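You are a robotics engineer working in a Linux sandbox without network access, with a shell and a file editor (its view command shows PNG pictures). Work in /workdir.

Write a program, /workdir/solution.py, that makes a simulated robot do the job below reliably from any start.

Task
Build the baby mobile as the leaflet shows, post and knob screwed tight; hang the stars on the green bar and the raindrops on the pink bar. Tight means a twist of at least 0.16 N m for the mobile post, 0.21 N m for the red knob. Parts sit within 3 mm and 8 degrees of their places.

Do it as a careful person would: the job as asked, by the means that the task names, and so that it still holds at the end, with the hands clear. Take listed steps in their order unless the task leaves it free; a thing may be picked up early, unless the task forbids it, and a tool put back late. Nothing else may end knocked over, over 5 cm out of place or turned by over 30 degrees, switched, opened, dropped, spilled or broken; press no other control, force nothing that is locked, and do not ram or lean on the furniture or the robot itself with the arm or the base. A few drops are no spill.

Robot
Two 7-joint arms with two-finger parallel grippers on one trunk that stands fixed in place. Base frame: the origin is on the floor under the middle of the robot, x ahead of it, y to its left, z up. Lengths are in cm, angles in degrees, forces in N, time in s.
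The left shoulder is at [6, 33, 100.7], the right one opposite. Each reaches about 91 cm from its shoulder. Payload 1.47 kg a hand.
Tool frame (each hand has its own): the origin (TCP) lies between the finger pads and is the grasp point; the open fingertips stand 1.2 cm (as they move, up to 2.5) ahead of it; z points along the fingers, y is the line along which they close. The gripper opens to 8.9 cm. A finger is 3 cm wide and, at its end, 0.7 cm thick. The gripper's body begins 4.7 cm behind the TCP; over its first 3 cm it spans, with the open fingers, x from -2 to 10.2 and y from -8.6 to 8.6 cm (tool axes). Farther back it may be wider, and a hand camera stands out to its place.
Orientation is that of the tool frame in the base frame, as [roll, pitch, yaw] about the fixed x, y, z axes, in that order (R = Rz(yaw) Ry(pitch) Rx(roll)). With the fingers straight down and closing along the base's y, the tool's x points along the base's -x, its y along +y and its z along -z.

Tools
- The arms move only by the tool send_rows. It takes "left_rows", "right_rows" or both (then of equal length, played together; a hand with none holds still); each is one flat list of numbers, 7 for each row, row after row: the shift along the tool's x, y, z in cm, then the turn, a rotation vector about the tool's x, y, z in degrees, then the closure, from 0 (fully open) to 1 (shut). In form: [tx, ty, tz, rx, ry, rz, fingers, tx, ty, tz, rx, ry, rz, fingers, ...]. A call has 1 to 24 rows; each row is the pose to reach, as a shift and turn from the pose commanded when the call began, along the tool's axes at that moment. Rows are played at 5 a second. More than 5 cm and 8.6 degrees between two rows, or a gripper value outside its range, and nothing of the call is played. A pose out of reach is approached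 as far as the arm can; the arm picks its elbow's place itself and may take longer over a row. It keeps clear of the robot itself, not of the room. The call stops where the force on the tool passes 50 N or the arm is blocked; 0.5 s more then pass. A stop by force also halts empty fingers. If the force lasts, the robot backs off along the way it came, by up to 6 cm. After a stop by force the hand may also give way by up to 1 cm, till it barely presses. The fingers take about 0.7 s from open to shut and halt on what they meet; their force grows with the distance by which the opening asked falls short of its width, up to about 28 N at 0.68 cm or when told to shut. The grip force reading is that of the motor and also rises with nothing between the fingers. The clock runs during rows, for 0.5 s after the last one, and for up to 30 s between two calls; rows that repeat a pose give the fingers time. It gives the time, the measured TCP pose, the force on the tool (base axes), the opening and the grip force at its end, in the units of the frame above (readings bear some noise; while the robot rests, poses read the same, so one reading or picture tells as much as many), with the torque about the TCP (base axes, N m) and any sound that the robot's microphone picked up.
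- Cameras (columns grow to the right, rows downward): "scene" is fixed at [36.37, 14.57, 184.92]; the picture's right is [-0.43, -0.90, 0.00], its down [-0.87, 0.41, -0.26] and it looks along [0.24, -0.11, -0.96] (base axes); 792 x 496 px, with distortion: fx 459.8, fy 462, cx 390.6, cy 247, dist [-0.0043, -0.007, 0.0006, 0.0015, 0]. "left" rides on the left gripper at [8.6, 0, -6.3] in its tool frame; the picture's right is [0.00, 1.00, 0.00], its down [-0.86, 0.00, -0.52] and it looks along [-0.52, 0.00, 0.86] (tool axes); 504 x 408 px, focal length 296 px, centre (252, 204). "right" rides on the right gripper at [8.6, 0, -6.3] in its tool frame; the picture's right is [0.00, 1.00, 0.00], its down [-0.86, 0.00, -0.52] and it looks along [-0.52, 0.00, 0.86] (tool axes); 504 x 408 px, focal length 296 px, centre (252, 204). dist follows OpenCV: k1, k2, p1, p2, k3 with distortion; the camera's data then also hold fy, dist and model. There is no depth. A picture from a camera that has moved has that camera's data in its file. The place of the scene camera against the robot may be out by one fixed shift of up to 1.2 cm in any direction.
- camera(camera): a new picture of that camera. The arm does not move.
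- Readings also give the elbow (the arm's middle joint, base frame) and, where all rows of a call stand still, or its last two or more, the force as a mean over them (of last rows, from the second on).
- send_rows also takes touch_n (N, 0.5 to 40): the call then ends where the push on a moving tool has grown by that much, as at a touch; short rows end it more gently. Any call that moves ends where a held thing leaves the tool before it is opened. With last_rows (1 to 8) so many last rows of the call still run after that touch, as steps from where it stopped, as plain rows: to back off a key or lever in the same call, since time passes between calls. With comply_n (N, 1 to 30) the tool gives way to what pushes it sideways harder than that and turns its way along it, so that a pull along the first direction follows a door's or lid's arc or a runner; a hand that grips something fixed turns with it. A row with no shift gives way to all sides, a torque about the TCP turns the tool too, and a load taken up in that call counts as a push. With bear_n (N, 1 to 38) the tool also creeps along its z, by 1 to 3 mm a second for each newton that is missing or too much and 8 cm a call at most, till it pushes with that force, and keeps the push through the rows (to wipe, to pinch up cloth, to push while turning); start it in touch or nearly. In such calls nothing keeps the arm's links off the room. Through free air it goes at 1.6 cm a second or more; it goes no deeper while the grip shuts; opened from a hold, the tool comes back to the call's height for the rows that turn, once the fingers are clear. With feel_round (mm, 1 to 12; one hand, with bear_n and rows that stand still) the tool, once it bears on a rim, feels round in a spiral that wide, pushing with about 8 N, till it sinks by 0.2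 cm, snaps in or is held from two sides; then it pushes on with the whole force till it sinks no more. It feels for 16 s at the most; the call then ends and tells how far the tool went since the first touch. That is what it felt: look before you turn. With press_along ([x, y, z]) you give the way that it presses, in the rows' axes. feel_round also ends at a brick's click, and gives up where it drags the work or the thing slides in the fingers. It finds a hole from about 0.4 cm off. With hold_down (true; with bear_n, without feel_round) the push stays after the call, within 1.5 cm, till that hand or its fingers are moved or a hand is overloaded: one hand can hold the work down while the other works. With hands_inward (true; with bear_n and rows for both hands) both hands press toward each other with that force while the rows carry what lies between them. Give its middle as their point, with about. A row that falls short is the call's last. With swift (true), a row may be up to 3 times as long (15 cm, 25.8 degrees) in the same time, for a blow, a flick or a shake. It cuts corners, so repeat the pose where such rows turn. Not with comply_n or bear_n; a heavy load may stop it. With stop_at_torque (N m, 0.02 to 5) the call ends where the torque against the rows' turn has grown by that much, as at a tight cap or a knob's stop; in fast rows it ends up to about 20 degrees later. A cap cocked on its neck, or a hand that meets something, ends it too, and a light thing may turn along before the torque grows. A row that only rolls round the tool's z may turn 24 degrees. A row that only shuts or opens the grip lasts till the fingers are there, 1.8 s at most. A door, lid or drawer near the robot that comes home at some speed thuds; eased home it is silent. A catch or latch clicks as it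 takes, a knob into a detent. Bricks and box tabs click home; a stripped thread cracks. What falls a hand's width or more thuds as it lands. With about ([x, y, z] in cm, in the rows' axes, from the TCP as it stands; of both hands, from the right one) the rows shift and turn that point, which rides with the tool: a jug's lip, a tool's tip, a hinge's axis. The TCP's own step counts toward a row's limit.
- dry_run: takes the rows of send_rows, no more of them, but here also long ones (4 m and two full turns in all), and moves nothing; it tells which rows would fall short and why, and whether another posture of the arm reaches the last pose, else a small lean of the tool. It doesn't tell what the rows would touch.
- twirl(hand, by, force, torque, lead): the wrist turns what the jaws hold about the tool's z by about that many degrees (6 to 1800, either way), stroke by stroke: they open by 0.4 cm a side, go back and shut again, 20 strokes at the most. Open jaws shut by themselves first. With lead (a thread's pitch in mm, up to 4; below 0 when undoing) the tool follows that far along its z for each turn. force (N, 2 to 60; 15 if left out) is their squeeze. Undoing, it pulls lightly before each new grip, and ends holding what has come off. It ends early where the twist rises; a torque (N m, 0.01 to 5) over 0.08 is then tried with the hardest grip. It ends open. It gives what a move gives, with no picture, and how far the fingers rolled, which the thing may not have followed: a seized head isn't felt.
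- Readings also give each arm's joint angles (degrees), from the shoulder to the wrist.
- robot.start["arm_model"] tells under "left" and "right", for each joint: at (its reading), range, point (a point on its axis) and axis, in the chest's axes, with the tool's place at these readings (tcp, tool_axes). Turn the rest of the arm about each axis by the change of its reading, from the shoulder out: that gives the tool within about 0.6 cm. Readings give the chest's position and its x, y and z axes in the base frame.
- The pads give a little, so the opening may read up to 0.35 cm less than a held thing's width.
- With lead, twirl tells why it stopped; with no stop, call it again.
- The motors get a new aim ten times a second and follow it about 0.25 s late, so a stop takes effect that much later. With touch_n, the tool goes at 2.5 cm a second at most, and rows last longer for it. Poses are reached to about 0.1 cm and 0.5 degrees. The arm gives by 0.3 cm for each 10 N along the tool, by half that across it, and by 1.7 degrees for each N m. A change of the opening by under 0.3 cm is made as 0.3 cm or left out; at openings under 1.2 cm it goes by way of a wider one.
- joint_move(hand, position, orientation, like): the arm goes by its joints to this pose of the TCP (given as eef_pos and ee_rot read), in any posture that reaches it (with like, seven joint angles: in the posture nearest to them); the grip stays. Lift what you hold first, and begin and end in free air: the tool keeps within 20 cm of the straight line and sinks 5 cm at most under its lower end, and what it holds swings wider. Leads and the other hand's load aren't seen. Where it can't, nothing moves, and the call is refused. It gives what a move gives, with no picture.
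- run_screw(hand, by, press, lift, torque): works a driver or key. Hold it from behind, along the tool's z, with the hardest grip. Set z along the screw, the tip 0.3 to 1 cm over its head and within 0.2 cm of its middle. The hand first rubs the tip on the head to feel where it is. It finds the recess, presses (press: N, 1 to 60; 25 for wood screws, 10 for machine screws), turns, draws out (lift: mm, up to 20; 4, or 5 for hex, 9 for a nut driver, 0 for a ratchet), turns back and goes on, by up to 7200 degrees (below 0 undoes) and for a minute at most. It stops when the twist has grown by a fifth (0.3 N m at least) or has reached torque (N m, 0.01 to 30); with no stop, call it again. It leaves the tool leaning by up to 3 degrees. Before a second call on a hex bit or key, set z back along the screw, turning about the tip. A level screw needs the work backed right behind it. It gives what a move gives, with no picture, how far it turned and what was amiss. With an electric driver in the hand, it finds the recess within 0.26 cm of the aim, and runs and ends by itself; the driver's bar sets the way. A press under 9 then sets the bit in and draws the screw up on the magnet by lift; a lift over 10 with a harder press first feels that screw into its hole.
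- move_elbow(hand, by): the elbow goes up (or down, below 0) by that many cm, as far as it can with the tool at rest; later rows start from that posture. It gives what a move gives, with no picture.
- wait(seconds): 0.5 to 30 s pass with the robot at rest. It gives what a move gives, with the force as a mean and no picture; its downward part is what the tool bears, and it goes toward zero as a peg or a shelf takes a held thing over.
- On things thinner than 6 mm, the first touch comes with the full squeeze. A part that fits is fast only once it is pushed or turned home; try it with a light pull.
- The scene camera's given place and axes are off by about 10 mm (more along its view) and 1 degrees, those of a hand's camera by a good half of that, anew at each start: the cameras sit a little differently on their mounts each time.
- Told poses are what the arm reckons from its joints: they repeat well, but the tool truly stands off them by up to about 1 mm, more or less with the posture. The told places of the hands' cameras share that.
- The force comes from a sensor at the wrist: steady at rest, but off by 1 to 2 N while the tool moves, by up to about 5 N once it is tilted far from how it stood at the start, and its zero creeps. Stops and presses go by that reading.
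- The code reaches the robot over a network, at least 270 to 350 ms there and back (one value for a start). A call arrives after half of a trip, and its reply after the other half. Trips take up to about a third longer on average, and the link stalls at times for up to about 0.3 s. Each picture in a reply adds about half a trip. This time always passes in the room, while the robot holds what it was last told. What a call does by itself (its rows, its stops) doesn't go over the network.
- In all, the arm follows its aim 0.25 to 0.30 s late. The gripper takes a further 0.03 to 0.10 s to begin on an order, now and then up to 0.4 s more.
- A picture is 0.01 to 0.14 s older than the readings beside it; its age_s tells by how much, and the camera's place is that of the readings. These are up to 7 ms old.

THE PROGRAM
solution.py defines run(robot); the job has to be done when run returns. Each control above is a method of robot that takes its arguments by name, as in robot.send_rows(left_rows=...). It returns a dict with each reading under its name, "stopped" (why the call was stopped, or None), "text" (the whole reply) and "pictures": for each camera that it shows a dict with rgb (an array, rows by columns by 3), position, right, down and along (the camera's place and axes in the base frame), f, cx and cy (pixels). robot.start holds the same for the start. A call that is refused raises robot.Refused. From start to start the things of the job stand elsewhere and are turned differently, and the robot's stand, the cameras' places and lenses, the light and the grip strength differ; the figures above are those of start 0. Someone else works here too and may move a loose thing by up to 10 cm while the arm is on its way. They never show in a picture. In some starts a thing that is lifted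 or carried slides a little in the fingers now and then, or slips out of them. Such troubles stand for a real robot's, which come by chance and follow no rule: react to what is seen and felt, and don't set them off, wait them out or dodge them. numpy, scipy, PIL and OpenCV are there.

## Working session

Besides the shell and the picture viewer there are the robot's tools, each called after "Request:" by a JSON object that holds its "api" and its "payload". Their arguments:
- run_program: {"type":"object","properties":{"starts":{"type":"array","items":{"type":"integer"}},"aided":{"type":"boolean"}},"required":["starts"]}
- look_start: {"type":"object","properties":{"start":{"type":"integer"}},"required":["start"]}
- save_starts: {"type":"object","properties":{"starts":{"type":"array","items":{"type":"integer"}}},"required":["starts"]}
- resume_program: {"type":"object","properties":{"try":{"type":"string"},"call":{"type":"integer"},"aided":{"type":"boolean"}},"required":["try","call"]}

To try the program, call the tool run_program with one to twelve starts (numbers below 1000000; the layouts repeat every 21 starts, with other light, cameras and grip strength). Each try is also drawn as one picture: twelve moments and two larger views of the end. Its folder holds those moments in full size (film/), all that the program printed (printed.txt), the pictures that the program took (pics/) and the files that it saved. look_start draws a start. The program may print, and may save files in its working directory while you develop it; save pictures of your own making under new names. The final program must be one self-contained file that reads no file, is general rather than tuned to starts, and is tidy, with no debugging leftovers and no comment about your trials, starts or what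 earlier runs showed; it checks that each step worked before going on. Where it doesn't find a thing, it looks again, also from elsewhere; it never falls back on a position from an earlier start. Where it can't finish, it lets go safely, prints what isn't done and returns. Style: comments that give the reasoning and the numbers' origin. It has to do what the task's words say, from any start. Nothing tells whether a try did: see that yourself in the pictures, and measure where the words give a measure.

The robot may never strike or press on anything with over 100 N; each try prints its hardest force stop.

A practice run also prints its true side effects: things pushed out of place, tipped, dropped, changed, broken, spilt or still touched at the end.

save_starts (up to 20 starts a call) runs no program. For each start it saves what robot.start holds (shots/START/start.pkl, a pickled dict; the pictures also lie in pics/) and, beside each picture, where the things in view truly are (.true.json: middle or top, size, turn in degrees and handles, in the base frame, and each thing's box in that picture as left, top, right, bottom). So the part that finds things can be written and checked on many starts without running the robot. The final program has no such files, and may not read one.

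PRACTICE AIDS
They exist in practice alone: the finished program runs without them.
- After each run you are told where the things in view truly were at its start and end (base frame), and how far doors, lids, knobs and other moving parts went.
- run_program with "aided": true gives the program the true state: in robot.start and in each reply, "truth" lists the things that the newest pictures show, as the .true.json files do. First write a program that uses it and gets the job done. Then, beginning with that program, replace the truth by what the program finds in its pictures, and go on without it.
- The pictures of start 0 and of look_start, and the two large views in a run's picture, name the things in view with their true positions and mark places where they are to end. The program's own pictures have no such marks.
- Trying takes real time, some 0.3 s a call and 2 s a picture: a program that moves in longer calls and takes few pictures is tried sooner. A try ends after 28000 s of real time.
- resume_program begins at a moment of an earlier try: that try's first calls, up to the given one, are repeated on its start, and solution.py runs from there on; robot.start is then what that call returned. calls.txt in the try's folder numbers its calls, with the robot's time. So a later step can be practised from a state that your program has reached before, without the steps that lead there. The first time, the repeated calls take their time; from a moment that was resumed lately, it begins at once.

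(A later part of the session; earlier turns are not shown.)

```bash
cd /workdir; cat m/3_arm.py
```

```text
# ---------------------------------------------------------------- arm kinematics

APART = 19  # the robot lets a wrist come about 18 cm near the other arm's column


class Chain:
    """One arm's joints, in degrees, from the model that the robot gives at the start."""

    def __init__(self, start, side):
        model = start['arm_model'][side]
        chest, tool = shift(start['chest position']), shift(model['tcp'])
        chest[:3, :3] = np.transpose(start['chest axes'])
        tool[:3, :3] = np.transpose(model['tool_axes'])
        self.tool = chest @ frame(tool[:3, 2], tool[:3, 0], place(tool))
        self.at, self.range = np.array(model['at']), np.array(model['range'])
        self.points = carry(chest, np.array(model['point']))
        self.axes = unit(np.array(model['axis']) @ chest[:3, :3].T)
        # With all joints at zero the arm stands straight up in the x-z plane.
        upright, points, axes = (part[0] for part in self.forward(np.zeros((1, 7))))
        self.shoulder = points[0]
        self.neighbour = carry(chest, np.array(model['point']) * (1, -1, 1))[0]  # the other shoulder
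        self.signs = np.sign(axes @ (Y + Z))
        links = np.diff(points[[0, 3, 4]], axis=0)
        self.lengths, self.slants = norm(links), np.arctan2(links[:, 0], links[:, 2])
        self.wrist_side, _, self.wrist_back = np.abs(place(upright) - points[4])

    def forward(self, joints):
        """Tool poses, joint points and joint axes for a stack of joint angles."""
        steps = turn(((joints - self.at)[..., None] * self.axes).reshape(-1, 3)).reshape(-1, 7, 4, 4)
        steps[..., :3, 3] = self.points - np.einsum('njab,jb->nja', steps[..., :3, :3], self.points)
        for j in range(1, 7):
            steps[:, j] = steps[:, j - 1] @ steps[:, j]
        points = np.einsum('njab,jb->nja', steps[..., :3, :3], self.points) + place(steps)
        return steps[:, 6] @ self.tool, points, np.einsum('njab,jb->nja', steps[..., :3, :3], self.axes)

    def tools(self, joints):
        """Tool poses for joint angles in an array of any shape."""
        return self.forward(joints.reshape(-1, 7))[0].reshape(*joints.shape[:-1], 4, 4)

    def solve(self, poses):
        """Elbow-up joint angles for a stack of tool poses, and their strain (inf: out of reach)."""
        up, down = self.branch(poses, 1), self.branch(poses, -1)
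        better = down[1] < up[1]
        return np.where(better[:, None], down[0], up[0]), np.where(better, down[1], up[1])

    def branch(self, poses, bend):
        """The wrist sits to the forearm's side of the tool's axis, so the two are found in turns."""
        along, (upper, fore) = poses[:, :3, 2], self.lengths
        back = place(poses) - self.wrist_back * along - self.shoulder
        forearm = unit(back) - 0.4 * Z
        for _ in range(6):
            side = -bend * unit(forearm - along * np.sum(forearm * along, 1, keepdims=True))
            wrist = back + self.wrist_side * side
            out, span = unit(wrist * (X + Y)), norm(wrist)
            elbow = np.arccos(np.clip((span ** 2 - upper ** 2 - fore ** 2) / (2 * upper * fore), -1, 1))
            lean = (np.arctan2(norm(wrist[:, :2]), wrist[:, 2])
                    - np.arctan2(fore * np.sin(elbow), upper + fore * np.cos(elbow)))
            dip = (lean + elbow - self.slants[1])[:, None]
            before, forearm = forearm, out * np.sin(dip) + Z * np.cos(dip)
        hinge = np.cross(along, side)

        def roll(a, b, axis):
            return np.arctan2(np.sum(np.cross(a, b) * axis, 1), np.sum(a * b, 1))

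        joints = np.degrees(np.column_stack([
            np.arctan2(out[:, 1], out[:, 0]), lean - self.slants[0], 0 * lean,
            elbow + self.slants[0] - self.slants[1], roll(np.cross(Z, out), hinge, forearm),
            roll(forearm, along, hinge), roll(-side, poses[:, :3, 0], along)])) * self.signs
        room = np.minimum(joints - self.range[:, 0], self.range[:, 1] - joints).min(1)
        elbow, wrist_turn, wrist_bend = np.degrees(elbow), np.abs(joints[:, 4]), np.abs(joints[:, 5])
        apart = level_distance(wrist + self.shoulder, self.neighbour) - APART
        reached = ((elbow > 12) & (room > 12) & (wrist_turn < 135) & (apart > 3)
                   & (norm(forearm - before) < 0.02))
        # A straight elbow or wrist leaves the arm no way to make small corrections.
        strain = (2 * ramp(elbow, 40, 10) ** 2 + ramp(room, 40, 10) + ramp(wrist_bend, 35, 10)
                  + (wrist_turn / 110) ** 2 + (joints[:, 6] / 220) ** 2 + 0.5 * (bend < 0)
                  + ramp(apart, 12, 3))
        return joints, np.where(reached, strain, np.inf)

    def follow(self, poses, joints):
        """The joint angles by which the robot will track these rows, or None if it cannot.

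        Like its controller, this takes the least joint motion from each row to the next.
        """
        path = []
        for pose in poses:
            before = joints
            for _ in range(8):
                now, points, axes = (part[0] for part in self.forward(joints[None]))
                error = np.r_[(place(pose) - place(now)) / 30,
                              np.radians(rotation_vector(pose @ inverse(now)))]
                if norm(error) < 2e-3:
                    break
                jacobian = np.vstack([np.cross(axes, place(now) - points).T / 30, axes.T])
                joints = joints + np.degrees(
                    jacobian.T @ np.linalg.solve(jacobian @ jacobian.T + 1e-3 * np.eye(6), error))
            room = np.minimum(joints - self.range[:, 0], self.range[:, 1] - joints).min()
            if norm(error) > 4e-3 or room < 2 or np.abs(joints - before).max() > 25:
                return None
            path.append(joints)

    def links(self, joints):
        """Balls along the forearm and wrist, for a stack of joint angles."""
        points = self.forward(joints)[1]
        share = np.linspace(0, 1, 5)[:, None]
        return points[:, 3, None] * (1 - share) + points[:, 4, None] * share, np.full(5, 6.0)


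def straight(start, goal, step=3.0, step_angle=7.0):
    """Rows along a straight line, with no more than these steps between them."""
    offset, vector = place(goal) - place(start), rotation_vector(goal @ inverse(start))
    count = int(max(norm(offset) / step, norm(vector) / step_angle)) + 1
    share = np.arange(1, count + 1)[:, None] / count
    poses = turn(share * vector) @ start
    poses[:, :3, 3] = place(start) + share * offset
    return poses


class Room:
    """What must not be touched: the table's plane and the skins of the given bodies."""

    FAR = 4.0  # larger gaps are all as good

    def __init__(self, bodies):
        points = [carry(b.pose, b.shape.skin) for b in bodies] + [np.zeros((1, 3))]
        self.tree = cKDTree(np.vstack(points))

    def gap(self, centres, radii, table=True):
        """For each set of balls, its least distance from anything."""
        distance = self.tree.query(centres, distance_upper_bound=np.max(radii) + self.FAR)[0]
        if table:
            distance = np.minimum(distance, centres[..., 2] - TABLE)
        return np.minimum((distance - radii).min(-1), self.FAR)

    def hand_gap(self, poses, gap, table=True):
        balls = hand_balls(gap)
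        return self.gap(carry(poses, balls[:, :3]), balls[:, 3], table)

    def body_gap(self, poses, shape, table=True):
        return self.gap(carry(poses, shape.skin[thin(shape.skin, 0.9)]), 0, table)


# ---------------------------------------------------------------- moving an arm

SPARE = 1.3  # how much wider than a part the fingers open


class Arm:
    """Moves one arm and keeps its latest readings."""

    def __init__(self, robot, side):
        self.robot, self.side = robot, side
        self.chain = Chain(robot.start, side)
        self.outward = np.sign(self.chain.shoulder[1])
        self.closure, self.held, self.parked = 0.0, None, False
        self.gripped = self.first_seen = None  # the held part's pose at first: as aimed, as fitted
        self.missed = []  # poses that it did not get to
        self.random = np.random.default_rng(0)
        self.read(robot.start)
        self.camera = Camera(robot.start['pictures'][side], self.pose)

    def read(self, reply):
        def reading(name):
            return np.array(reply[f'{self.side}_{name}'], float)

        self.pose = shift(reading('eef_pos'))
        self.pose[:3, :3] = Rotation.from_euler('xyz', reading('ee_rot'), degrees=True).as_matrix()
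        self.joints, self.gap = reading('joint angles'), float(reading('finger_gap'))
        self.force, self.torque = reading('contact_force'), reading('torque')

    def rest(self):
        self.read(self.robot.wait(seconds=0.5))

    def look(self):
        """A View from the hand, taken at rest so that picture and reading agree."""
        self.rest()
        picture = self.robot.camera(camera=self.side)['pictures'][self.side]
        fingers = [Body('finger', shape, shift((0, side * self.gap / 2, fingertip(self.gap))), self)
                   for shape, side in zip(FINGERS, (-1, 1))]
        return View(picture, self.camera, self.pose, fingers)

    def send(self, poses, **options):
        """Plays the poses as rows; tells why it stopped, if it did.

        Rows count from the measured pose, so each call also makes up for the last one's error.
        """
        for first in range(0, len(poses), 24):
            if first and not alike(self.pose, poses[first], 5, 8.6):  # the most that a row may step
                return 'it fell short'
            steps = inverse(self.pose) @ np.array(poses[first:first + 24])
            rows = np.c_[place(steps), rotation_vector(steps), np.full(len(steps), self.closure)]
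            reply = self.robot.send_rows(**{self.side + '_rows': rows.ravel().tolist()}, **options)
            self.read(reply)
            if self.held and self.gap < 0.3:
                lost = self.unload()
                lost.sure = False
                raise Trouble(f'the {lost.name} slipped out of the fingers')
            if reply['stopped']:
                return reply['stopped']
        return None

    def play(self, poses):
        self.parked = False
        stopped = self.send(poses)
        if stopped or norm(place(self.pose) - place(poses[-1])) > 1.0:
            self.missed.append(poses[-1])
            raise Trouble(f'the {self.side} arm did not arrive: {stopped or "out of reach"}')

    def line(self, goal, step=3.0, step_angle=7.0):
        self.play(straight(self.pose, goal, step, step_angle))

    def settle(self, goal):
        """Goes to a near pose as exactly as the readings can tell."""
        for _ in range(3):
            self.line(goal, 1.5, 5)
            if alike(goal, self.pose, 0.035, 0.16):
                break

    def feel(self, goal, step=0.2, force=3.0):
        """Goes slowly toward the goal; True if it touched something on the way."""
        return bool(self.send(straight(self.pose, goal, step, 2), touch_n=force))

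    def approach(self, goal):
        """Brings the empty fingers to a part, ready to stop should they meet something."""
        if not self.feel(goal, 0.4, 5):
            self.settle(goal)
        elif norm(place(goal) - place(self.pose)) > 0.4:
            self.missed.append(goal)
            raise Trouble(f'the {self.side} fingers met something')

    def fingers(self, gap):
        closure = float(np.clip(1 - gap / OPEN, 0, 1))
        if abs(closure - self.closure) > 0.01:
            self.closure = closure
            self.send([self.pose])

    def grip(self, width):
        """Shuts the fingers; True if they stop at that width. The pads give by up to 0.35 cm."""
        self.fingers(0)
        return -0.5 < self.gap - width < 0.3

    def let_go(self, back):
        """Opens a little and draws the fingers back along their length."""
        if self.closure == 1:
            self.fingers(self.gap + SPARE)
        self.line(self.pose @ shift(-back * Z), 1.5)

    def unload(self):
        """Books the held body as lying where it is now."""
        body, self.held = self.held, None
        body.pose, body.holder = self.pose @ body.pose, None
        return body

    def upright(self, point, roll):
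        """The tool pointing down at the point, rolled clockwise from the middle of the last joint."""
        pose = frame(-Z, point - self.chain.shoulder, point)
        return pose @ turn((roll + self.outward * self.chain.solve(pose[None])[0][0, 6]) * Z)

    def roll_to(self, goal, angle):
        """Rolls the empty hand by that angle about its own axis, and ends at the goal."""
        self.play(goal @ turns(Z, np.linspace(-angle, 0, int(abs(angle) / 20) + 2)))
        self.settle(goal)

    def leeway(self, room, poses):
        """The least distance of the hand and its load from anything, for each pose."""
        gaps = room.hand_gap(poses, self.gap)
        return np.minimum(gaps, room.body_gap(poses @ self.held.pose, self.held.shape)) if self.held else gaps

    def clearance(self, room, poses, joints):
        """The same, with the forearm and the robot's own columns taken into account."""
        links, radii = self.chain.links(joints)
        # The arm's own column stands under its shoulder; the hand is about 12 cm in radius.
        return np.min([self.leeway(room, poses), room.gap(links, radii),
                       level_distance(links, self.chain.neighbour).min(1) - APART,
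                       level_distance(place(poses), self.chain.shoulder) - 22], 0)

    def rows_along(self, corners):
        """Evenly spaced rows, and their joint angles, along a polyline of joint angles."""
        joints = np.vstack([np.linspace(a, b, int(np.abs(b - a).max() / 2) + 2)
                            for a, b in zip(corners, corners[1:])])
        poses = self.chain.tools(joints)
        steps = inverse(poses[:-1]) @ poses[1:]
        size = np.maximum(norm(place(steps)) / (3.0 if self.held else 4.0),
                          norm(rotation_vector(steps)) / 7.5)
        length = np.r_[0, np.cumsum(size)]
        marks = np.linspace(0, length[-1], int(length[-1]) + 2)
        joints = np.column_stack([np.interp(marks, length, column) for column in joints.T])
        return self.chain.tools(joints), joints

    def doorways(self, pose, joints, count):
        """Joint angles at the pose or, ever more often, at a pose 10 cm back from it or over it."""
        ways = (Z, -pose[:3, 2], unit((self.chain.shoulder - place(pose)) * (X + Y)))
        paths = (self.chain.follow(straight(pose, shift(10 * way) @ pose), joints) for way in ways)
        ends = np.array([joints] + [path[-1] for path in paths if path is not None])
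        far = self.random.random(count) < np.linspace(-0.2, 2, count)
        return ends[far * self.random.integers(len(ends), size=count), None]

    def detours(self, goal, end, hazard, count=900):
        """Polylines of joint angles to the goal, over random corners; the cheapest first.

        hazard(points) tells how much dearer it is to carry the load through those points.
        """
        first, last = self.doorways(self.pose, self.joints, count), self.doorways(goal, end, count)
        share = self.random.choice((0, 0.15, 0.35), (count, 2, 1)) * [[1], [-1]] + [[0], [1]]
        even, boldness = first + share * (last - first), 2.5 * np.linspace(0, 1, count)[:, None, None] ** 1.3
        detour = self.random.normal((0, -14, 0, 6, 0, 0, 0), (14, 14, 0, 18, 0, 10, 0), (count, 2, 7))
        detour[..., 5] -= detour[..., 1] + detour[..., 3]  # the wrist keeps the tool's pitch
        middle = even + boldness * detour
        # A turning wrist makes the tool sag toward the robot, so every third way is drawn in space.
        start, stop, poses = (self.chain.tools(joints[::3]) for joints in (first, last, even))
        poses[..., :3, 3] = (place(start) + share[::3] * place(stop - start)
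                             + boldness[::3] * self.random.normal((2, 0, 1), 3, place(poses).shape))
        middle[::3] = self.chain.solve(poses.reshape(-1, 4, 4))[0].reshape(-1, 2, 7)
        middle = np.clip(middle, *(self.chain.range + (8, -8)).T)
        corners = np.concatenate([0 * first + self.joints, first, middle, last, 0 * last + end], 1)
        halves = corners.repeat(2, 1)
        halves = (halves[:, 1:] + halves[:, :-1]) / 2
        poses = self.chain.tools(halves)
        price = norm(np.diff(place(poses), axis=1)) + 0.1 * norm(np.diff(halves, axis=1))
        if self.held:
            risk = hazard(carry(poses, self.held.middle[None])[..., 0, :])
            price *= 1 + (risk[:, 1:] + risk[:, :-1]) / 2
        return corners[np.argsort(price.sum(1))]

    def route(self, goal, room, hazard):
        """Rows to the goal that keep clear of the room, or None."""
        (end,), (strain,) = self.chain.solve(goal[None])
        if strain == np.inf:
            return None
        at_ends = self.clearance(room, np.array([self.pose, goal]), np.array([self.joints, end]))
        for margin in (2.5, 1.8, 1.2, 1.2):  # the arm cuts corners by about 1 cm
            for way in self.detours(goal, end, hazard):
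                poses, joints = self.rows_along(way)
                poses[-1] = goal
                gone = np.r_[0, np.cumsum(norm(np.diff(place(poses), axis=0)))]
                need = np.minimum(margin, np.minimum(at_ends[0] + gone / 8,
                                                     at_ends[1] + (gone[-1] - gone) / 8) - 0.25)
                if (self.clearance(room, poses, joints) < need).any():
                    continue
                between = np.vstack([straight(a, b, 1.0) for a, b in zip(poses, poses[1:])])
                if self.leeway(room, between).min() < min(0.8, at_ends.min() - 0.25):
                    continue  # a thin peg fits between two rows
                joints = self.chain.follow(poses, self.joints)
                if (joints is not None and room.gap(*self.chain.links(joints)).min() > 0.5
                        and not self.mirrored(goal, joints[-1], 12)):
                    return poses[1:]
        return None

    def mirrored(self, pose, joints, margin=0):
        """Whether the upper arm has rolled past 90 degrees, as it may where it passes the vertical.

        In that posture the shoulder soon meets its stop. Only parking undoes it.
        """
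        return abs(joints[2]) > 90 - margin and not alike(pose, self.parking, 1, 5)

    def raise_elbow(self):
        """Brings the elbow back up if it has swung out."""
        if abs(self.joints[2]) > 25:
            self.read(self.robot.move_elbow(hand=self.side, by=15))

    def strain(self, poses):
        """The price of each pose for this arm; poses like one that it has missed cost more."""
        strain = self.chain.solve(poses)[1]
        for missed in self.missed:
            parallel = norm((poses - missed)[:, :3, :3]).max(1) < 0.4
            strain += 3 * (parallel & (norm(place(poses) - place(missed)) < 12))
        return strain

    def park(self):
        """Also takes the elbow-up posture that all plans assume; rows slowly drift away from it."""
        joints = self.chain.solve(self.parking[None])[0][0]
        if np.abs(joints - self.joints).max() > 8:
            angles = Rotation.from_matrix(self.parking[:3, :3]).as_euler('xyz', degrees=True)
            self.read(self.robot.joint_move(hand=self.side, position=place(self.parking).tolist(),
                                            orientation=angles.tolist(), like=joints.tolist()))
        self.parked = True

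    @property
    def parking(self):
        """Beside the work, high over the table, the camera facing away from the robot."""
        return frame(-Z, X + 0.8 * self.outward * Y, self.chain.shoulder + (27, 23 * self.outward, 3))
```

```bash
cd /workdir; cat m/4_bench.py
```

```text
# ---------------------------------------------------------------- knowing where things are

SPOTS = grid(115, 0.6)[in_work_area(grid(115, 0.6))] + TABLE * Z
CLOSE = 0.55  # the share of an outline that has to lie on edges for a fit to be believed
ROLL = 8.0    # the knob is nearly a ball, so it is kept this much farther from the table's edges


class Bench:
    """The two arms, and what is known about the things on the table."""

    def __init__(self, robot):
        self.robot = robot
        self.arms = [Arm(robot, 'left'), Arm(robot, 'right')]
        self.scene_camera = Camera(robot.start['pictures']['scene'])
        self.leaflet, self.mobile = Body('leaflet', LEAFLET), Body('foot', FOOT)
        self.post, self.drum, self.knob = Body('post', POST), Body('drum', DRUM), Body('knob', KNOB)
        self.green, self.pink = Body('green bar', GREEN), Body('pink bar', PINK)
        # Large things come first, so that small ones are not sought in their colours.
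        self.bodies = [self.leaflet, self.mobile, self.green, self.pink, self.post,
                       Body('star', STAR), Body('star', STAR), Body('raindrop', RAINDROP),
                       Body('raindrop', RAINDROP), self.knob, self.drum]
        self.table = None
        self.hung = {}  # ornament: seat

    def others(self, *bodies):
        return [b for b in self.bodies if b.pose is not None and not b.holder and b not in bodies]

    def hiding(self, body):
        """All that may hide the body from a hand's camera."""
        return self.others(body) + [a.held for a in self.arms if a.held and a.held is not body]

    def free_seats(self, shape):
        return [seat for seat in PLACES[shape] if not any(np.allclose(seat, s) for s in self.hung.values())]

    def off_table(self, points):
        """How far points are outside the part of the table that is known to be there."""
        return (points[..., :2] @ self.table[:, :2].T + self.table[:, 2]).max(-1)

    def hazard(self, points):
        """A price for having a part at these points: what falls off the table is lost for good.

        A part may bounce about as far as it fell, so it is best carried low.
        """
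        height = points[..., 2] - TABLE
        stray = np.minimum(4 + 0.7 * height, 15) + ROLL * bool(self.knob.holder)
        return np.maximum(self.off_table(points) + stray, 0) + 0.1 * height

    def nearest_arm(self, point):
        return min(self.arms, key=lambda arm: level_distance(arm.chain.shoulder, point))

    # ------------------------------------------------------------ going places

    def go(self, arm, goal):
        """Moves an arm clear of everything, once the other one is out of its way."""
        for other in self.arms:
            if other is not arm:
                self.park(other)
        self.travel(arm, goal)

    def travel(self, arm, goal):
        arm.raise_elbow()
        start, rows = arm.pose, arm.route(goal, Room(self.others()), self.hazard)
        if rows is not None:
            arm.play(rows)
            if not arm.mirrored(goal, arm.joints):
                return arm.raise_elbow()
            arm.play([*rows[::-1], start])
        arm.missed.append(goal)
        raise Trouble(f'the {arm.side} arm has no free way')

    def park(self, arm):
        if not arm.parked:
            self.travel(arm, arm.parking)
            arm.park()

    # ------------------------------------------------------------ looking

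    def scene(self):
        return View(self.robot.camera(camera='scene')['pictures']['scene'], self.scene_camera)

    def sought(self, body, views, others, near=None, reach=15):
        """The best Fit of the body near a point or anywhere, or None."""
        spots = SPOTS if near is None else SPOTS[level_distance(SPOTS, near) < reach]
        if body is not self.mobile:
            if self.mobile.pose is not None:  # it may have fallen on the foot
                spots = spots + np.outer(level_distance(spots, place(self.mobile.pose)) < 6.5, 2.4 * Z)
            return locate(body, views, others, spots)
        foot = locate(Body('foot', FOOT), views, others, spots)
        if body.shape is FOOT:
            return foot
        # The bars may hide the foot, so the mobile is also tried where it stood.
        return max((self.turned(shift(place(each.pose) - place(body.pose)) @ body.pose, views, others)
                    for each in [body] + ([foot.body] if foot else [])), key=lambda each: each.worth)

    def turned(self, pose, views, others):
        """The best Fit of the mobile at this place, whichever way its bars point by now."""
        yaws = [0] if self.green in self.bodies else range(-90, 90, 15)
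        fits = [fit([self.mobile.at(each)], [STANDING], views, others, (2, 1, 0.5, 0.15))[0]
                for each in pose @ turns(Z, yaws)]
        # Where the bars do not show, all headings fit alike, and the given one is kept.
        return max(zip(fits, yaws), key=lambda each: each[0].worth * (1 if each[1] else 1.1))[0]

    def believe(self, body, result, sure=True):
        """Takes over a fitted pose: for sure if the edges support it, else only as a hint."""
        if result is None or sure and result.support < CLOSE:
            return False
        body.pose, body.sure = result.body.pose, sure
        if body is self.mobile:
            body.pose = frame(Z, body.pose[:3, 0], place(body.pose) * (X + Y) + TABLE * Z)
        return True

    def survey(self):
        """Finds everything, and learns how the three cameras really sit."""
        for arm in self.arms:
            arm.park()
            arm.fingers(OPEN)
        scene = self.scene()
        for body in self.bodies:
            self.believe(body, self.sought(body, [scene], self.others(body)), sure=False)
        views = [view for arm in self.arms for view in self.calibrate(arm)]
        for body in self.bodies[1:]:
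            near = None if body.pose is None else body.middle
            nearest = views if near is None else sorted(
                views, key=lambda view: level_distance(place(view.tool), near))[:4]
            seen = [b for b in self.others(body) if b.sure or b is self.leaflet]
            self.believe(body, self.sought(body, nearest, seen, near, 7))
        seen = [body for body in self.bodies if body.sure]
        if len(seen) < 5:
            raise Trouble('too few parts are in sight')
        fit(seen, [FIXED] * len(seen), [scene], (), (4, 3, 2, 1.2, 0.6, 0.3), self.scene_camera)
        if not any(self.believe(self.leaflet, self.sought(self.leaflet, each, seen), sure=False)
                   for each in ([scene], views)):
            raise Trouble('the leaflet is not in sight')
        base = carry(self.leaflet.pose, np.array([(x, y, 0) for x in (-19, 19) for y in (2, 17)]))
        self.table = table_sides(scene, np.vstack([base, *(body.middle for body in seen)]))

    def find_rest(self):
        """Seeks afresh what the hands have not seen yet; its first sighting may have been wrong."""
        rest = [body for body in self.bodies[1:] if not body.sure]
        for body in rest:
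            body.pose = None
        for body in rest:
            self.find(body)

    def calibrate(self, arm):
        """Four views from one spot, a quarter roll apart.

        The camera's error turns with the hand while the parts stay put, so the fit can tell the
        two apart. The fingers, whose place is known, tie the camera to the tool.
        """
        middles = np.array([b.middle for b in self.others(self.leaflet)] + [65 * X])
        out = middles[np.argsort(level_distance(middles, arm.chain.shoulder))[:5]].mean(0)
        out = (out - arm.chain.shoulder) * (X + Y)
        spot = arm.chain.shoulder * (X + Y) + unit(out) * min(norm(out), 56) + (TABLE + 24) * Z
        self.go(arm, arm.upright(spot, -135))
        views = [arm.look()]
        for _ in range(3):
            arm.roll_to(arm.pose @ turn(90 * Z), 90)
            views.append(arm.look())
        fingers, bare = views[0].fingers, [view.without_fingers() for view in views]
        fit(fingers, [FIXED] * 2, bare, (), (1.6, 1.2, 0.6, 0.3, 0.15), arm.camera)
        seen = []
        for body in self.others(self.leaflet):
            result = self.sought(body, views, seen + [b for b in self.others() if b is self.leaflet],
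                                 body.middle, 7)
            seen += [result.body] if result else []
        # To a tilted camera all parts seem raised, but only the post can lean on another.
        seen = [body if body.shape is POST else body.laid_flat() for body in seen]
        slacks = [LEANING if body.shape is POST else LYING for body in seen]
        fit(seen + fingers, slacks + [FIXED] * 2, bare, camera=arm.camera)
        return views

    def refresh(self, view, *apart):
        """Checks that the things in view are where they were; someone may have moved one."""
        for body in self.others(*apart):
            if not view.inside(view.project(body.middle[None]))[0]:
                continue
            result, = fit([body], [LEVEL], [view], self.hiding(body), (0.6, 0.3, 0.15))
            if result.support > CLOSE or result.bad < 40 or body is self.leaflet:
                continue
            if not self.believe(body, self.sought(body, [view], self.hiding(body), body.middle)):
                self.believe(body, self.sought(body, [self.scene()], self.others(body), body.middle),
                             sure=False)

    def sight(self, body, views):
        """Measures a loose body in close views; it is sought round its place if it is not there."""
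        result = way_up(refit(body, views, self.hiding(body)), body.pose, views, self.hiding(body))
        if result.support < 0.8:  # it may even have moved between the views
            again = self.sought(body, views[-1:], self.hiding(body), body.middle)
            if again and again.support > result.support + 0.1:
                result = again
        if not self.believe(body, result):
            body.sure = False
            raise Trouble(f'the {body.name} is not where it was')

    def inspect(self, point, axis=0 * Z):
        """Views of the point from two sides, by the nearer hand unless its load is in the way.

        axis: a direction that is to be measured, and so is best looked at squarely.
        """
        first, second = sorted(self.arms, key=lambda arm: (bool(arm.held), arm is not self.nearest_arm(point)))
        return self.look_at(first, point, axis) or self.look_at(second, point, axis)

    def look_at(self, arm, point, axis):
        out = unit((point - arm.chain.shoulder) * (X + Y))
        ways = np.vstack([frame(out * np.sin(tilt) - Z * np.cos(tilt), out) @ turns(Z, range(0, 360, 30))
                          for tilt in np.radians((0, 20, 40))])
        rays = carry(ways @ arm.camera.told, np.outer((28, 36, 48), Z))
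        poses = (shift(point - rays) @ ways[:, None]).reshape(-1, 4, 4)
        lines = point - place(poses @ arm.camera.told)
        # While the place of the post or of the mobile is in doubt, the hand stays above their height.
        lowest = TABLE + (12 if self.post.sure and self.mobile.sure else 31)
        free = (Room(self.others()).hand_gap(poses, arm.gap) > 3) & (place(poses)[:, 2] > lowest)
        prices = np.where(free, arm.strain(poses) + norm(lines) / 15 + 6 * np.abs(unit(lines) @ axis), np.inf)
        views = []
        for _ in range(2):
            best = prices.argmin()
            if prices[best] < np.inf:
                self.go(arm, poses[best])
                views.append(arm.look())
                prices += 3 * ramp(angle_between(lines, lines[best]), 45, 0)
        return views

    def find(self, body):
        """Looks from the scene camera, where the body was last, then all over the table."""
        for arm in self.arms:
            self.park(arm)
            if not arm.held:
                arm.fingers(OPEN)  # they would hide a part of the view
        hint = self.sought(body, [self.scene()], self.others(body))
        points = [b.middle for b in (hint and hint.body, body) if b and b.pose is not None]
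        self.believe(body, hint, sure=False)
        points += [spot for spot in grid(100, 25) + TABLE * Z if self.off_table(spot) < 12]
        for point in points:
            views = self.inspect(point * (X + Y) + (TABLE + (body is self.mobile) * body.shape.centre[2]) * Z)
            results = [self.sought(body, views, self.hiding(body))] if views else []
            if views and body is not self.mobile and level_distance(point, place(self.mobile.pose)) < 25:
                results += self.perched(body, views)
            # Chance matches with other things' edges are worth about 1.5, true ones 4 and more.
            results = [result for result in results if result and result.worth > 2.5]
            if self.believe(body, max(results, key=lambda result: result.worth, default=None)):
                return
        raise Trouble(f'the {body.name} is nowhere to be seen')

    def perched(self, body, views):
        """Fits of the body on the mobile: it may have landed on or over its place, or on the foot."""
        mobile, yaws = self.mobile, range(-90, 90, 15) if body in (self.green, self.pink) else [0]
        fits = [fit([body.at(mobile.pose @ shift(height * Z) @ seat @ yaw)], [LEANING], views, self.others(body))[0]
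                for seat in self.free_seats(body.shape) for height in (0, 1.2) for yaw in turns(Z, yaws)]
        if body is not self.post:  # only its colour is like the foot's
            footless = Body('mobile', Shape('wood', mobile.shape.pieces[1:]), mobile.pose)
            fits.append(self.sought(body, views, [footless, *self.others(body, mobile)], place(mobile.pose)))
        return fits
```

```bash
cd /workdir; cat m/5_handle.py
```

```text
# ---------------------------------------------------------------- taking and putting down

BACK = 5.0      # the straight way of the empty hand to and from a part
LIFT = 5.0 * Z  # the straight way of a part from and to the table
NEAR = 61.0     # within this distance of its shoulder a hand works upright over the mobile
FLOOR = 0.24    # the least height of the fingers over the table

# A place for a part in the mobile's frame, the way to it from free air, and its price.
Goal = namedtuple('Goal', 'seat entry price')
# What a part is fetched for: by which arms, to which goals, and a choice of the holds that suit.
Errand = namedtuple('Errand', 'arms goals suitable', defaults=((), lambda holds: holds))


def usable(arm, room, pose, entry, holds, enough=np.inf):
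    """The holds that work for a part at this pose, with what they cost there.

    The hand has to fit round the part, come and go along its own axis, and take the part along
    the entry. The cheapest holds are checked first, until there are enough.
    """
    tools = pose @ holds.poses
    prices = np.full(holds.count, np.inf)
    for width in np.unique(holds.widths):
        balls = np.vstack([hand_balls(width), hand_balls(width + SPARE)])
        same = np.flatnonzero(holds.widths == width)
        lowest = (tools[same, 2, :3] @ balls[:, :3].T - balls[:, 3]).min(1) + tools[same, 2, 3]
        prices[same[lowest > TABLE + FLOOR]] = 0
    prices[tools[:, 2, 2] > 0.42] = np.inf  # the wrist would hang down to the table
    for stations in (tools, tools @ shift(-BACK * Z), shift(entry) @ tools):
        left = prices < np.inf
        prices[left] = np.maximum(prices[left], arm.strain(stations[left]) if left.any() else 0)
    # Fingers that point upward, or a camera below them, lose the table as a plain background.
    holds = holds.dearer(prices + 2 * ramp(tools[:, 2, 0], -0.2, -0.8) + 4 * ramp(tools[:, 2, 2], 0, 1))
    prices = np.full(holds.count, np.inf)
    for first in range(0, holds.count, 200):
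        batch = holds.where(slice(first, first + 200))
        tools = pose @ batch.poses
        gaps = np.min([room.gap(*arm.chain.links(arm.chain.solve(each)[0])) - spare for each, spare
                       in ((tools, 1.5), (tools @ shift(-BACK * Z), 0.5), (shift(entry) @ tools, 0.5))], 0)
        for width in np.unique(batch.widths):
            same = batch.widths == width
            for share in (0, 0.5, 1):
                empty, loaded = tools[same] @ shift(-share * BACK * Z), shift(share * entry) @ tools[same]
                gaps[same] = np.min([gaps[same], room.hand_gap(empty, width + SPARE, False),
                                     room.hand_gap(loaded, width, False)], 0)
        prices[first:first + 200] = np.where(gaps > 0.35, 2.5 * ramp(gaps, 2, 0.35) ** 2, np.inf)
        if np.isfinite(prices).sum() >= enough:
            break
    return holds.dearer(prices)


def on_axis(holds):
    """The holds from above whose TCP is on the part's axis, as nearly as a real grip gets."""
    return holds.where((holds.poses[:, 2, 2] < -0.99) & (norm(place(holds.poses)[:, :2]) < 0.55))


def from_above(holds):
    """The holds that close across the part's axis and slant by 45 degrees at most, the less the better."""
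    holds = holds.where((holds.poses[:, 2, 2] < -0.69) & (np.abs(holds.poses[:, 2, 1]) < 0.1))
    return holds.dearer(2 * (1 + holds.poses[:, 2, 2]))


def by_end(holds):
    """The holds near a bar's +x end that come from its underside, slanting toward its middle."""
    along = holds.poses[:, :3, 2]
    tips = place(holds.poses) + fingertip(2.4) * along
    return holds.where((tips[:, 0] > 6.9) & (along[:, 0] < -0.45) & (along[:, 2] > 0.45))


def on_end(pose, angle=68):
    """A lying bar's pose with its +x end raised by that angle, about the bead at its other end."""
    return pose @ swing(np.eye(4), -13.1 * X, -angle * Y)


def laying_arc(pose, hold):
    """The tool's way from a bar that stands on its end, till the bar lies and the tool is upright."""
    start = on_end(pose) @ hold
    upright = unit(np.cross(Z, start[:3, 2])) * angle_between(start[:3, 2], -Z)
    pads = [place(on_end(pose, angle) @ shift((8.3, 0, -0.3))) for angle in range(68, 3, -4)]
    return np.array([shift(point - pads[0]) @ swing(start, pads[0], min(k / 13, 1) * upright)
                     for k, point in enumerate(pads)])


def cheapest(options):
    """The option whose last item, a Holds, has the lowest price; None if all are empty."""
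    return min((option for option in options if option[-1].count),
               key=lambda option: option[-1].prices[0], default=None)


class Handling(Bench):
    """Gets parts into a hand in the way that their next step needs."""

    def builder(self):
        """The arm that stacks and screws: the one on the side where those parts lie."""
        parts = [b.middle for b in (self.post, self.drum, self.green, self.pink, self.knob)]
        return self.nearest_arm(np.mean(parts, 0))

    def user(self, part):
        return self.nearest_arm(part.middle) if part.shape in (STAR, RAINDROP) else self.builder

    def way_out(self, body):
        """How a loose part leaves its place: up, or off the peg that it hangs on and over its bead."""
        if body.pose[2, 3] < TABLE + 15:
            return LIFT * (body is not self.mobile)
        if body.shape in (STAR, RAINDROP):
            return 4 * unit((place(body.pose) - place(self.mobile.pose)) * (X + Y)) + 1.3 * Z
        return (TABLE + 28 - body.pose[2, 3]) * Z

    def ways_to_take(self, arm, body, room, holds):
        """Those of the holds that work where the body lies; if it is in a hand, the one it has."""
        if not body.holder:
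            return usable(arm, room, body.pose, self.way_out(body), holds)
        own = Holds(inverse(body.pose)[None], np.array([arm.gap]), np.zeros(1))
        return own.where(np.array([body.holder is arm]))

    def plan(self, body, errand, room, base=None):
        """The cheapest (arm, goal, holds) that gets the body to a goal in one go, or None.

        base: the frame that the goals are given in, if it is not the mobile as it stands.
        """
        pose, suitable, options = self.mobile.pose if base is None else base, errand.suitable, []
        for arm in errand.arms:
            holds = suitable(self.ways_to_take(arm, body, room, suitable(holds_of(body.shape))))
            options += [(arm, goal, usable(arm, room, pose @ goal.seat, pose[:3, :3] @ goal.entry,
                                           holds.dearer(goal.price), 60)) for goal in errand.goals]
        return cheapest(options)

    def fetch(self, body, errand):
        """Gets the body into a hand that can take it to a goal; returns that arm and goal."""
        for _ in range(12):
            if not body.holder and not body.sure:
                self.find(body)
            firm = not body.holder or body.sure and self.check_grip(body.holder, body.holder.look())
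            plan = firm and self.plan(body, errand, Room(self.others(body)))
            if not plan:
                self.move_aside(body, errand)
            elif body.holder:
                return plan[:2]
            else:
                self.take(plan[0], body, plan[2])
        raise Trouble(f'there is no way to hold the {body.name}')

    def take(self, arm, body, wanted):
        """Looks from afar and from near, grips the body by one of the holds, and lifts it."""
        holds, views = wanted, []
        for back in (14, BACK, BACK, BACK, BACK):
            station = body.pose @ holds.poses[:1] @ shift(-back * Z)
            if back > BACK and (arm.strain(station) > 3 or Room(self.others()).hand_gap(station, OPEN) < 2):
                continue
            arm.fingers(holds.widths[0] + SPARE)
            self.go(arm, station[0])
            views = views[-1:] + [arm.look()]
            self.sight(body, views)
            self.refresh(views[-1], body)
            holds = self.ways_to_take(arm, body, Room(self.others(body)), wanted)
            if not holds.count:
                raise Trouble(f'the {body.name} cannot be taken as planned')
            steps = inverse(arm.pose) @ body.pose @ holds.poses @ shift(-BACK * Z)
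            astray = norm(place(steps)) / 1.5 + norm(rotation_vector(steps)) / 12
            best = (holds.prices + 0.3 * astray).argmin()
            holds = holds.where([best])
            if astray[best] < 1.5:
                break
        else:
            raise Trouble(f'the {body.name} does not stay put')
        grasp, width, way_out = body.pose @ holds.poses[0], holds.widths[0], self.way_out(body)
        arm.fingers(width + SPARE)
        arm.line(grasp @ shift(-(BACK - 1) * Z))
        arm.approach(grasp)
        if not arm.grip(width):
            body.sure = False
            arm.missed.append(grasp)
            raise Trouble(f'the fingers did not get the {body.name}')
        # The pads centre the part and square it up; along them it stays where it lay.
        short = inverse(arm.pose) @ grasp
        body.pose = shift(place(short) * (X + Z)) @ turn(rotation_vector(short) * Y) @ inverse(holds.poses[0])
        body.holder, arm.held = arm, body
        result, = fit([body], [GRIPPED], [arm.look()], self.others())
        arm.first_seen = result.body.pose if result.support > CLOSE else body.pose
        arm.gripped = body.pose = body.pose if alike(body.pose, arm.first_seen, 0.4, 4) else arm.first_seen
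        arm.line(shift(way_out) @ arm.pose, 1.5)

    def check_grip(self, arm, view):
        """Measures how the part sits between the pads, since it may have slid or swung.

        One view from so near is off by up to 2 mm, but always alike: only the change since the
        first view of this grip counts.
        """
        body, others = arm.held, self.others()
        result, = fit([body.at(arm.first_seen)], [GRIPPED], [view], others)
        for steps, doubt in ((range(-1, 2), 0.8), (range(-4, 5), 0.65)):
            if result.support < doubt:
                swings = [0] if body.shape is KNOB else steps  # a near ball does not show its swing
                poses = [shift((x, 0, z)) @ swing(body.pose, 2 * Z, 18 * k * Y)
                         for x, z, k in itertools.product(steps, (0, 1), swings)]
                if body.shape in (STAR, RAINDROP):  # the ring can also roll between the pads
                    poses += [*body.pose @ turns(Z, range(-36, 37, 6))]
                best = max((fit([body.at(pose)], [GRIPPED], [view], others)[0] for pose in poses),
                           key=lambda each: each.worth)
                result = best if best.worth > 1.2 * result.worth else result
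        if not self.believe(body, result):
            return False
        # A shift along the line of sight hardly shows, and the fit wanders by 5 mm that way.
        sight, change = unit(place(body.pose) - place(view.camera.told)), place(body.pose - arm.first_seen)
        still = alike(shift(-0.85 * sight * (sight @ change)) @ body.pose, arm.first_seen, 0.14, 2.6)
        body.pose = arm.gripped if still else body.pose @ inverse(arm.first_seen) @ arm.gripped
        return True

    def release(self, arm):
        """Lets go and backs off; returns a view of what was let go."""
        arm.unload()
        arm.let_go(BACK)
        return arm.look()

    def free_places(self, body, user, room, site):
        """(price, pose) of places on the table that suit the user's arm, cheapest first."""
        here = carry(body.holder.pose, body.middle[None])[0] if body.holder else body.middle
        spots = grid(100, 2.5) + TABLE * Z
        spots, roll = spots[self.off_table(spots) < -3], ROLL * (body is self.knob)
        prices = (0.3 * np.maximum(np.abs(level_distance(spots, user.chain.shoulder) - 52 - roll) - 7, 0)
                  + 0.02 * level_distance(spots, here)
                  + 4 * ramp(level_distance(spots, site), 26, 10)         # the hand needs room there
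                  + 0.3 * np.maximum(self.off_table(spots) + 10 + roll, 0))  # it may be nudged
        spots, prices = spots[prices < prices.min() + 8], prices[prices < prices.min() + 8]
        core, found = 0.6 * body.shape.corners + 0.4 * body.shape.centre, []
        for number, rest in enumerate(body.shape.rests):
            for yaw in turns(Z, range(0, 360, 30)):
                poses = shift(spots) @ yaw @ rest
                gaps = room.body_gap(poses, body.shape, False)
                total = prices + 4 * number + 3 * ramp(gaps, 4, 1.5)
                good = np.flatnonzero((gaps > 1.5) & (self.off_table(carry(poses, core)).max(1) < -1))
                good = good[np.argsort(total[good])]
                good = good[np.sort(thin(spots[good], 7))[:8]]
                found += zip(total[good], poses[good])
        return sorted(found, key=lambda each: each[0])

    def ways_to_put(self, body, ways, room, places, over=0):
        """(arm, pose, holds) for the first 30 places that one of the ways reaches, cheapest first."""
        options = (cheapest((arm, twin, usable(arm, room, shift(over * Z) @ twin, LIFT, holds.dearer(price), 60))
                            for arm, holds in ways.items() for twin in body.shape.rolled(pose))
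                   for price, pose in places)
        return sorted(itertools.islice(filter(None, options), 30), key=lambda option: option[2].prices[0])

    def move_aside(self, body, errand, coming=()):
        """Puts the body where the errand can be done from, or else at least somewhere better.

        coming: bodies that stand for room that will be needed later; the last is the mobile.
        """
        room, later = Room(self.others(body)), Room([*self.others(body), *coming])
        ways = {arm: self.ways_to_take(arm, body, room, holds_of(body.shape)) for arm in self.arms}
        if not any(holds.count for holds in ways.values()):
            return self.free(body)
        site = place((self.mobile, *coming)[-1].pose)
        user = min(errand.arms, key=lambda arm: level_distance(arm.chain.shoulder, site))
        places = self.free_places(body, user, later, site)
        options = self.ways_to_put(body, ways, room, places)
        if not options:  # any place will do that suits the hand which can take it
            anywhere = self.free_places(body, cheapest(ways.items())[0], later, site)
            options = self.ways_to_put(body, ways, room, anywhere)
            if body.holder and not options:  # if it has slid, the fingertips may meet the table first
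                options = self.ways_to_put(body, ways, room, anywhere, 1.2)
        if not options:
            if body.holder:
                raise Trouble(f'there is no place for the {body.name}')
            return self.free(body)

        def serves(pose, errand=errand, base=None):
            there = Body(body.name, body.shape, pose)
            return self.plan(there, errand, later, base) if errand.goals else self.handy(there, errand.arms, later)

        choice = next((option for option in options if serves(option[1])), None)
        if not choice:  # it takes two moves, and the first has to lead on to a place that serves
            good = itertools.islice(filter(serves, (pose for _, pose in places[:48:5])), 4)
            onward = Errand(self.arms, [Goal(pose, LIFT, 0) for pose in good])
            choice = next((option for option in options if serves(option[1], onward, np.eye(4))), options[0])
        arm, pose, holds = choice
        if not body.holder:
            self.take(arm, body, holds)
        self.set_down(arm, pose)

    def handy(self, body, arms, room, suitable=lambda holds: holds):
        """Whether one of the arms can take the body without much strain."""
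        holds = suitable(holds_of(body.shape))
        return any((usable(arm, room, body.pose, LIFT, holds, 1).prices < 6).any() for arm in arms)

    def set_down(self, arm, pose):
        body = arm.held
        self.go(arm, shift(LIFT) @ pose @ inverse(body.pose))
        view = arm.look()
        self.check_grip(arm, view)
        self.refresh(view)
        if Room(self.others()).body_gap(pose[None], body.shape, False) < 0.7:
            raise Trouble(f'the place for the {body.name} is taken')
        goal = pose @ inverse(body.pose)
        if not (arm.feel(shift(1.0 * Z) @ goal, 0.4, 6) or arm.feel(shift(-2.5 * Z) @ goal, 0.12)):
            raise Trouble(f'the {body.name} did not meet the table')
        view = self.release(arm)
        body.pose = pose
        self.sight(body, [view])

    def turn_over(self, bar):
        """Rights a bar that lies upside down, which no grip on the table can do by itself.

        Held by one end, it is stood on its other end, a little past upright. Then the hand comes
        down in an arc, and the bar swings between the pads till it lies on its proper side.
        """
        arm, room, goals = self.builder, Room(self.others(bar)), []
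        usual = frame(Z - X, -Z, (10, 0, -2))  # a hold at 45 degrees, the camera away from the table
        for price, pose in self.free_places(bar, arm, room, place(self.mobile.pose)):
            arc = laying_arc(pose, usual)
            if pose[2, 2] > 0.9 and room.hand_gap(arc, 2.4 + SPARE, False).min() > 1:
                goals.append(Goal(inverse(self.mobile.pose) @ on_end(pose), LIFT, price + arm.strain(arc).max()))
        goals = sorted((goal for goal in goals if goal.price < np.inf), key=lambda goal: goal.price)[:12]
        if not goals:
            raise Trouble(f'there is no room to turn the {bar.name} over')
        pose = on_end(self.mobile.pose @ self.fetch(bar, Errand([arm], goals, by_end))[1].seat, -68)
        arc = laying_arc(pose, inverse(bar.pose))
        self.go(arm, shift(LIFT) @ arc[0])
        arm.feel(shift(-Z) @ arc[0], 0.3)
        if not arm.send(arc[1:], touch_n=20):
            arm.feel(shift(-2.5 * Z) @ arc[-1], 0.15, 6)
        view = self.release(arm)
        bar.pose = pose
        self.sight(bar, [view])

    def free(self, body):
        """Helps a part that no hand can take: by a push, or by taking a neighbour away."""
        room, shoulder = Room(self.others(body)), self.nearest_arm(body.middle).chain.shoulder
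        offsets = []
        for offset in carry(turns(Z, range(0, 360, 20)), np.outer((2.5, 5), X)).reshape(-1, 3):
            poses = shift(np.linspace(0 * offset, offset, 6)) @ body.pose
            gaps = np.minimum(room.body_gap(poses, body.shape, False), 2.5)  # room for a finger
            there = body.at(poses[-1])
            before, after = (max(level_distance(b.middle, shoulder), NEAR) for b in (body, there))
            if (gaps.min() > min(gaps[0], 1) - 0.2
                    and self.off_table(there.middle) < max(self.off_table(body.middle), -2)):
                gain = before - after + gaps[-1] - gaps[0] + 6 * self.handy(there, self.arms, room)
                offsets += [(gain, offset)] if gain > 1.5 else []
        for _, offset in sorted(offsets, key=lambda each: -each[0]):
            ways = [way for arm in self.arms for way in self.ways_to_push(arm, body, offset, room)]
            if ways:
                return self.push(body, *min(ways, key=lambda way: way[0])[1:])
        own = Room([body])
        near = [b for b in self.others(body, self.leaflet, self.mobile)
                if own.body_gap(b.pose[None], b.shape, False)[0] < Room.FAR
                and self.handy(b, self.arms, Room(self.others(b)))]
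        if not near:
            raise Trouble(f'the {body.name} is out of reach')
        neighbour = min(near, key=lambda b: level_distance(b.middle, shoulder))
        lane = shift(np.outer((0, 5, 10), unit((shoulder - body.middle) * (X + Y)))) @ body.pose
        return self.clear_away(neighbour, [body.at(pose) for pose in lane], self.mobile.pose)

    def ways_to_push(self, arm, body, offset, room):
        """(price, arm, start, end) for the shut fingers to push the body by that offset."""
        own, tips, way = Room([body]), hand_balls(0), unit(offset)
        out, across = unit((body.middle - arm.chain.shoulder) * (X + Y)), np.cross(Z, way)
        breadth = np.ptp(carry(body.pose, body.shape.skin) @ across)
        leans = [toward(heading(out) + aside) * np.tan(np.radians(tilt))
                 for tilt in (20, 32, 43) for aside in (0, -45, 45)]
        for share, lean, roll in itertools.product(
                (0, -0.3, 0.3) if breadth > 12 else (0,), [0, *leans], range(0, 360, 90)):
            tool = frame(lean - Z, way) @ turn(roll * Z)
            height = TABLE + 0.4 - (carry(tool, tips[:, :3])[:, 2] - tips[:, 3]).min()
            aim = (body.middle + share * breadth * across - fingertip(0) * tool[:3, 2]) * (X + Y) + height * Z
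            poses = shift(aim - np.outer(np.arange(body.shape.radius + 6, 0, -0.4), way)) @ tool
            free = np.minimum.accumulate(own.hand_gap(poses, 0, False)) > 1.0
            if free[0] and not free[-1]:
                start = poses[free.sum() - 1]
                path = shift([LIFT, *np.linspace(0 * way, offset + way, 5)]) @ start
                # Fingers that slant back over the part tend to wedge on top of it.
                price = arm.strain(path).max() + 2 * abs(share) + 3 * ramp(np.sum(lean * way), -0.35, -0.9)
                if price < np.inf and min(room.hand_gap(path, 0, False).min(),
                                          room.gap(*arm.chain.links(arm.chain.solve(path)[0])).min() - 1) > 0.5:
                    yield price, arm, start, path[-1]

    def push(self, body, arm, start, end):
        arm.fingers(0)
        self.go(arm, shift(LIFT) @ start)
        was = body.middle
        self.refresh(arm.look())
        if level_distance(was, body.middle) < 0.7:
            arm.approach(start)
            arm.feel(end, 0.2, 8)
            way = place(arm.pose) - place(start)
            body.pose, body.sure = shift(0.8 * way * (X + Y)) @ body.pose, False
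            arm.line(shift(-0.8 * unit(way)) @ arm.pose)
            arm.line(shift(LIFT) @ arm.pose)

    def clear_away(self, part, lane, site):
        """Takes a part out of a lane of bodies, and away from the mobile that will stand at the site."""
        if not part.sure:
            self.find(part)
        self.move_aside(part, Errand([self.user(part)]), [*lane, Body('mobile', ENVELOPE, site)])
```

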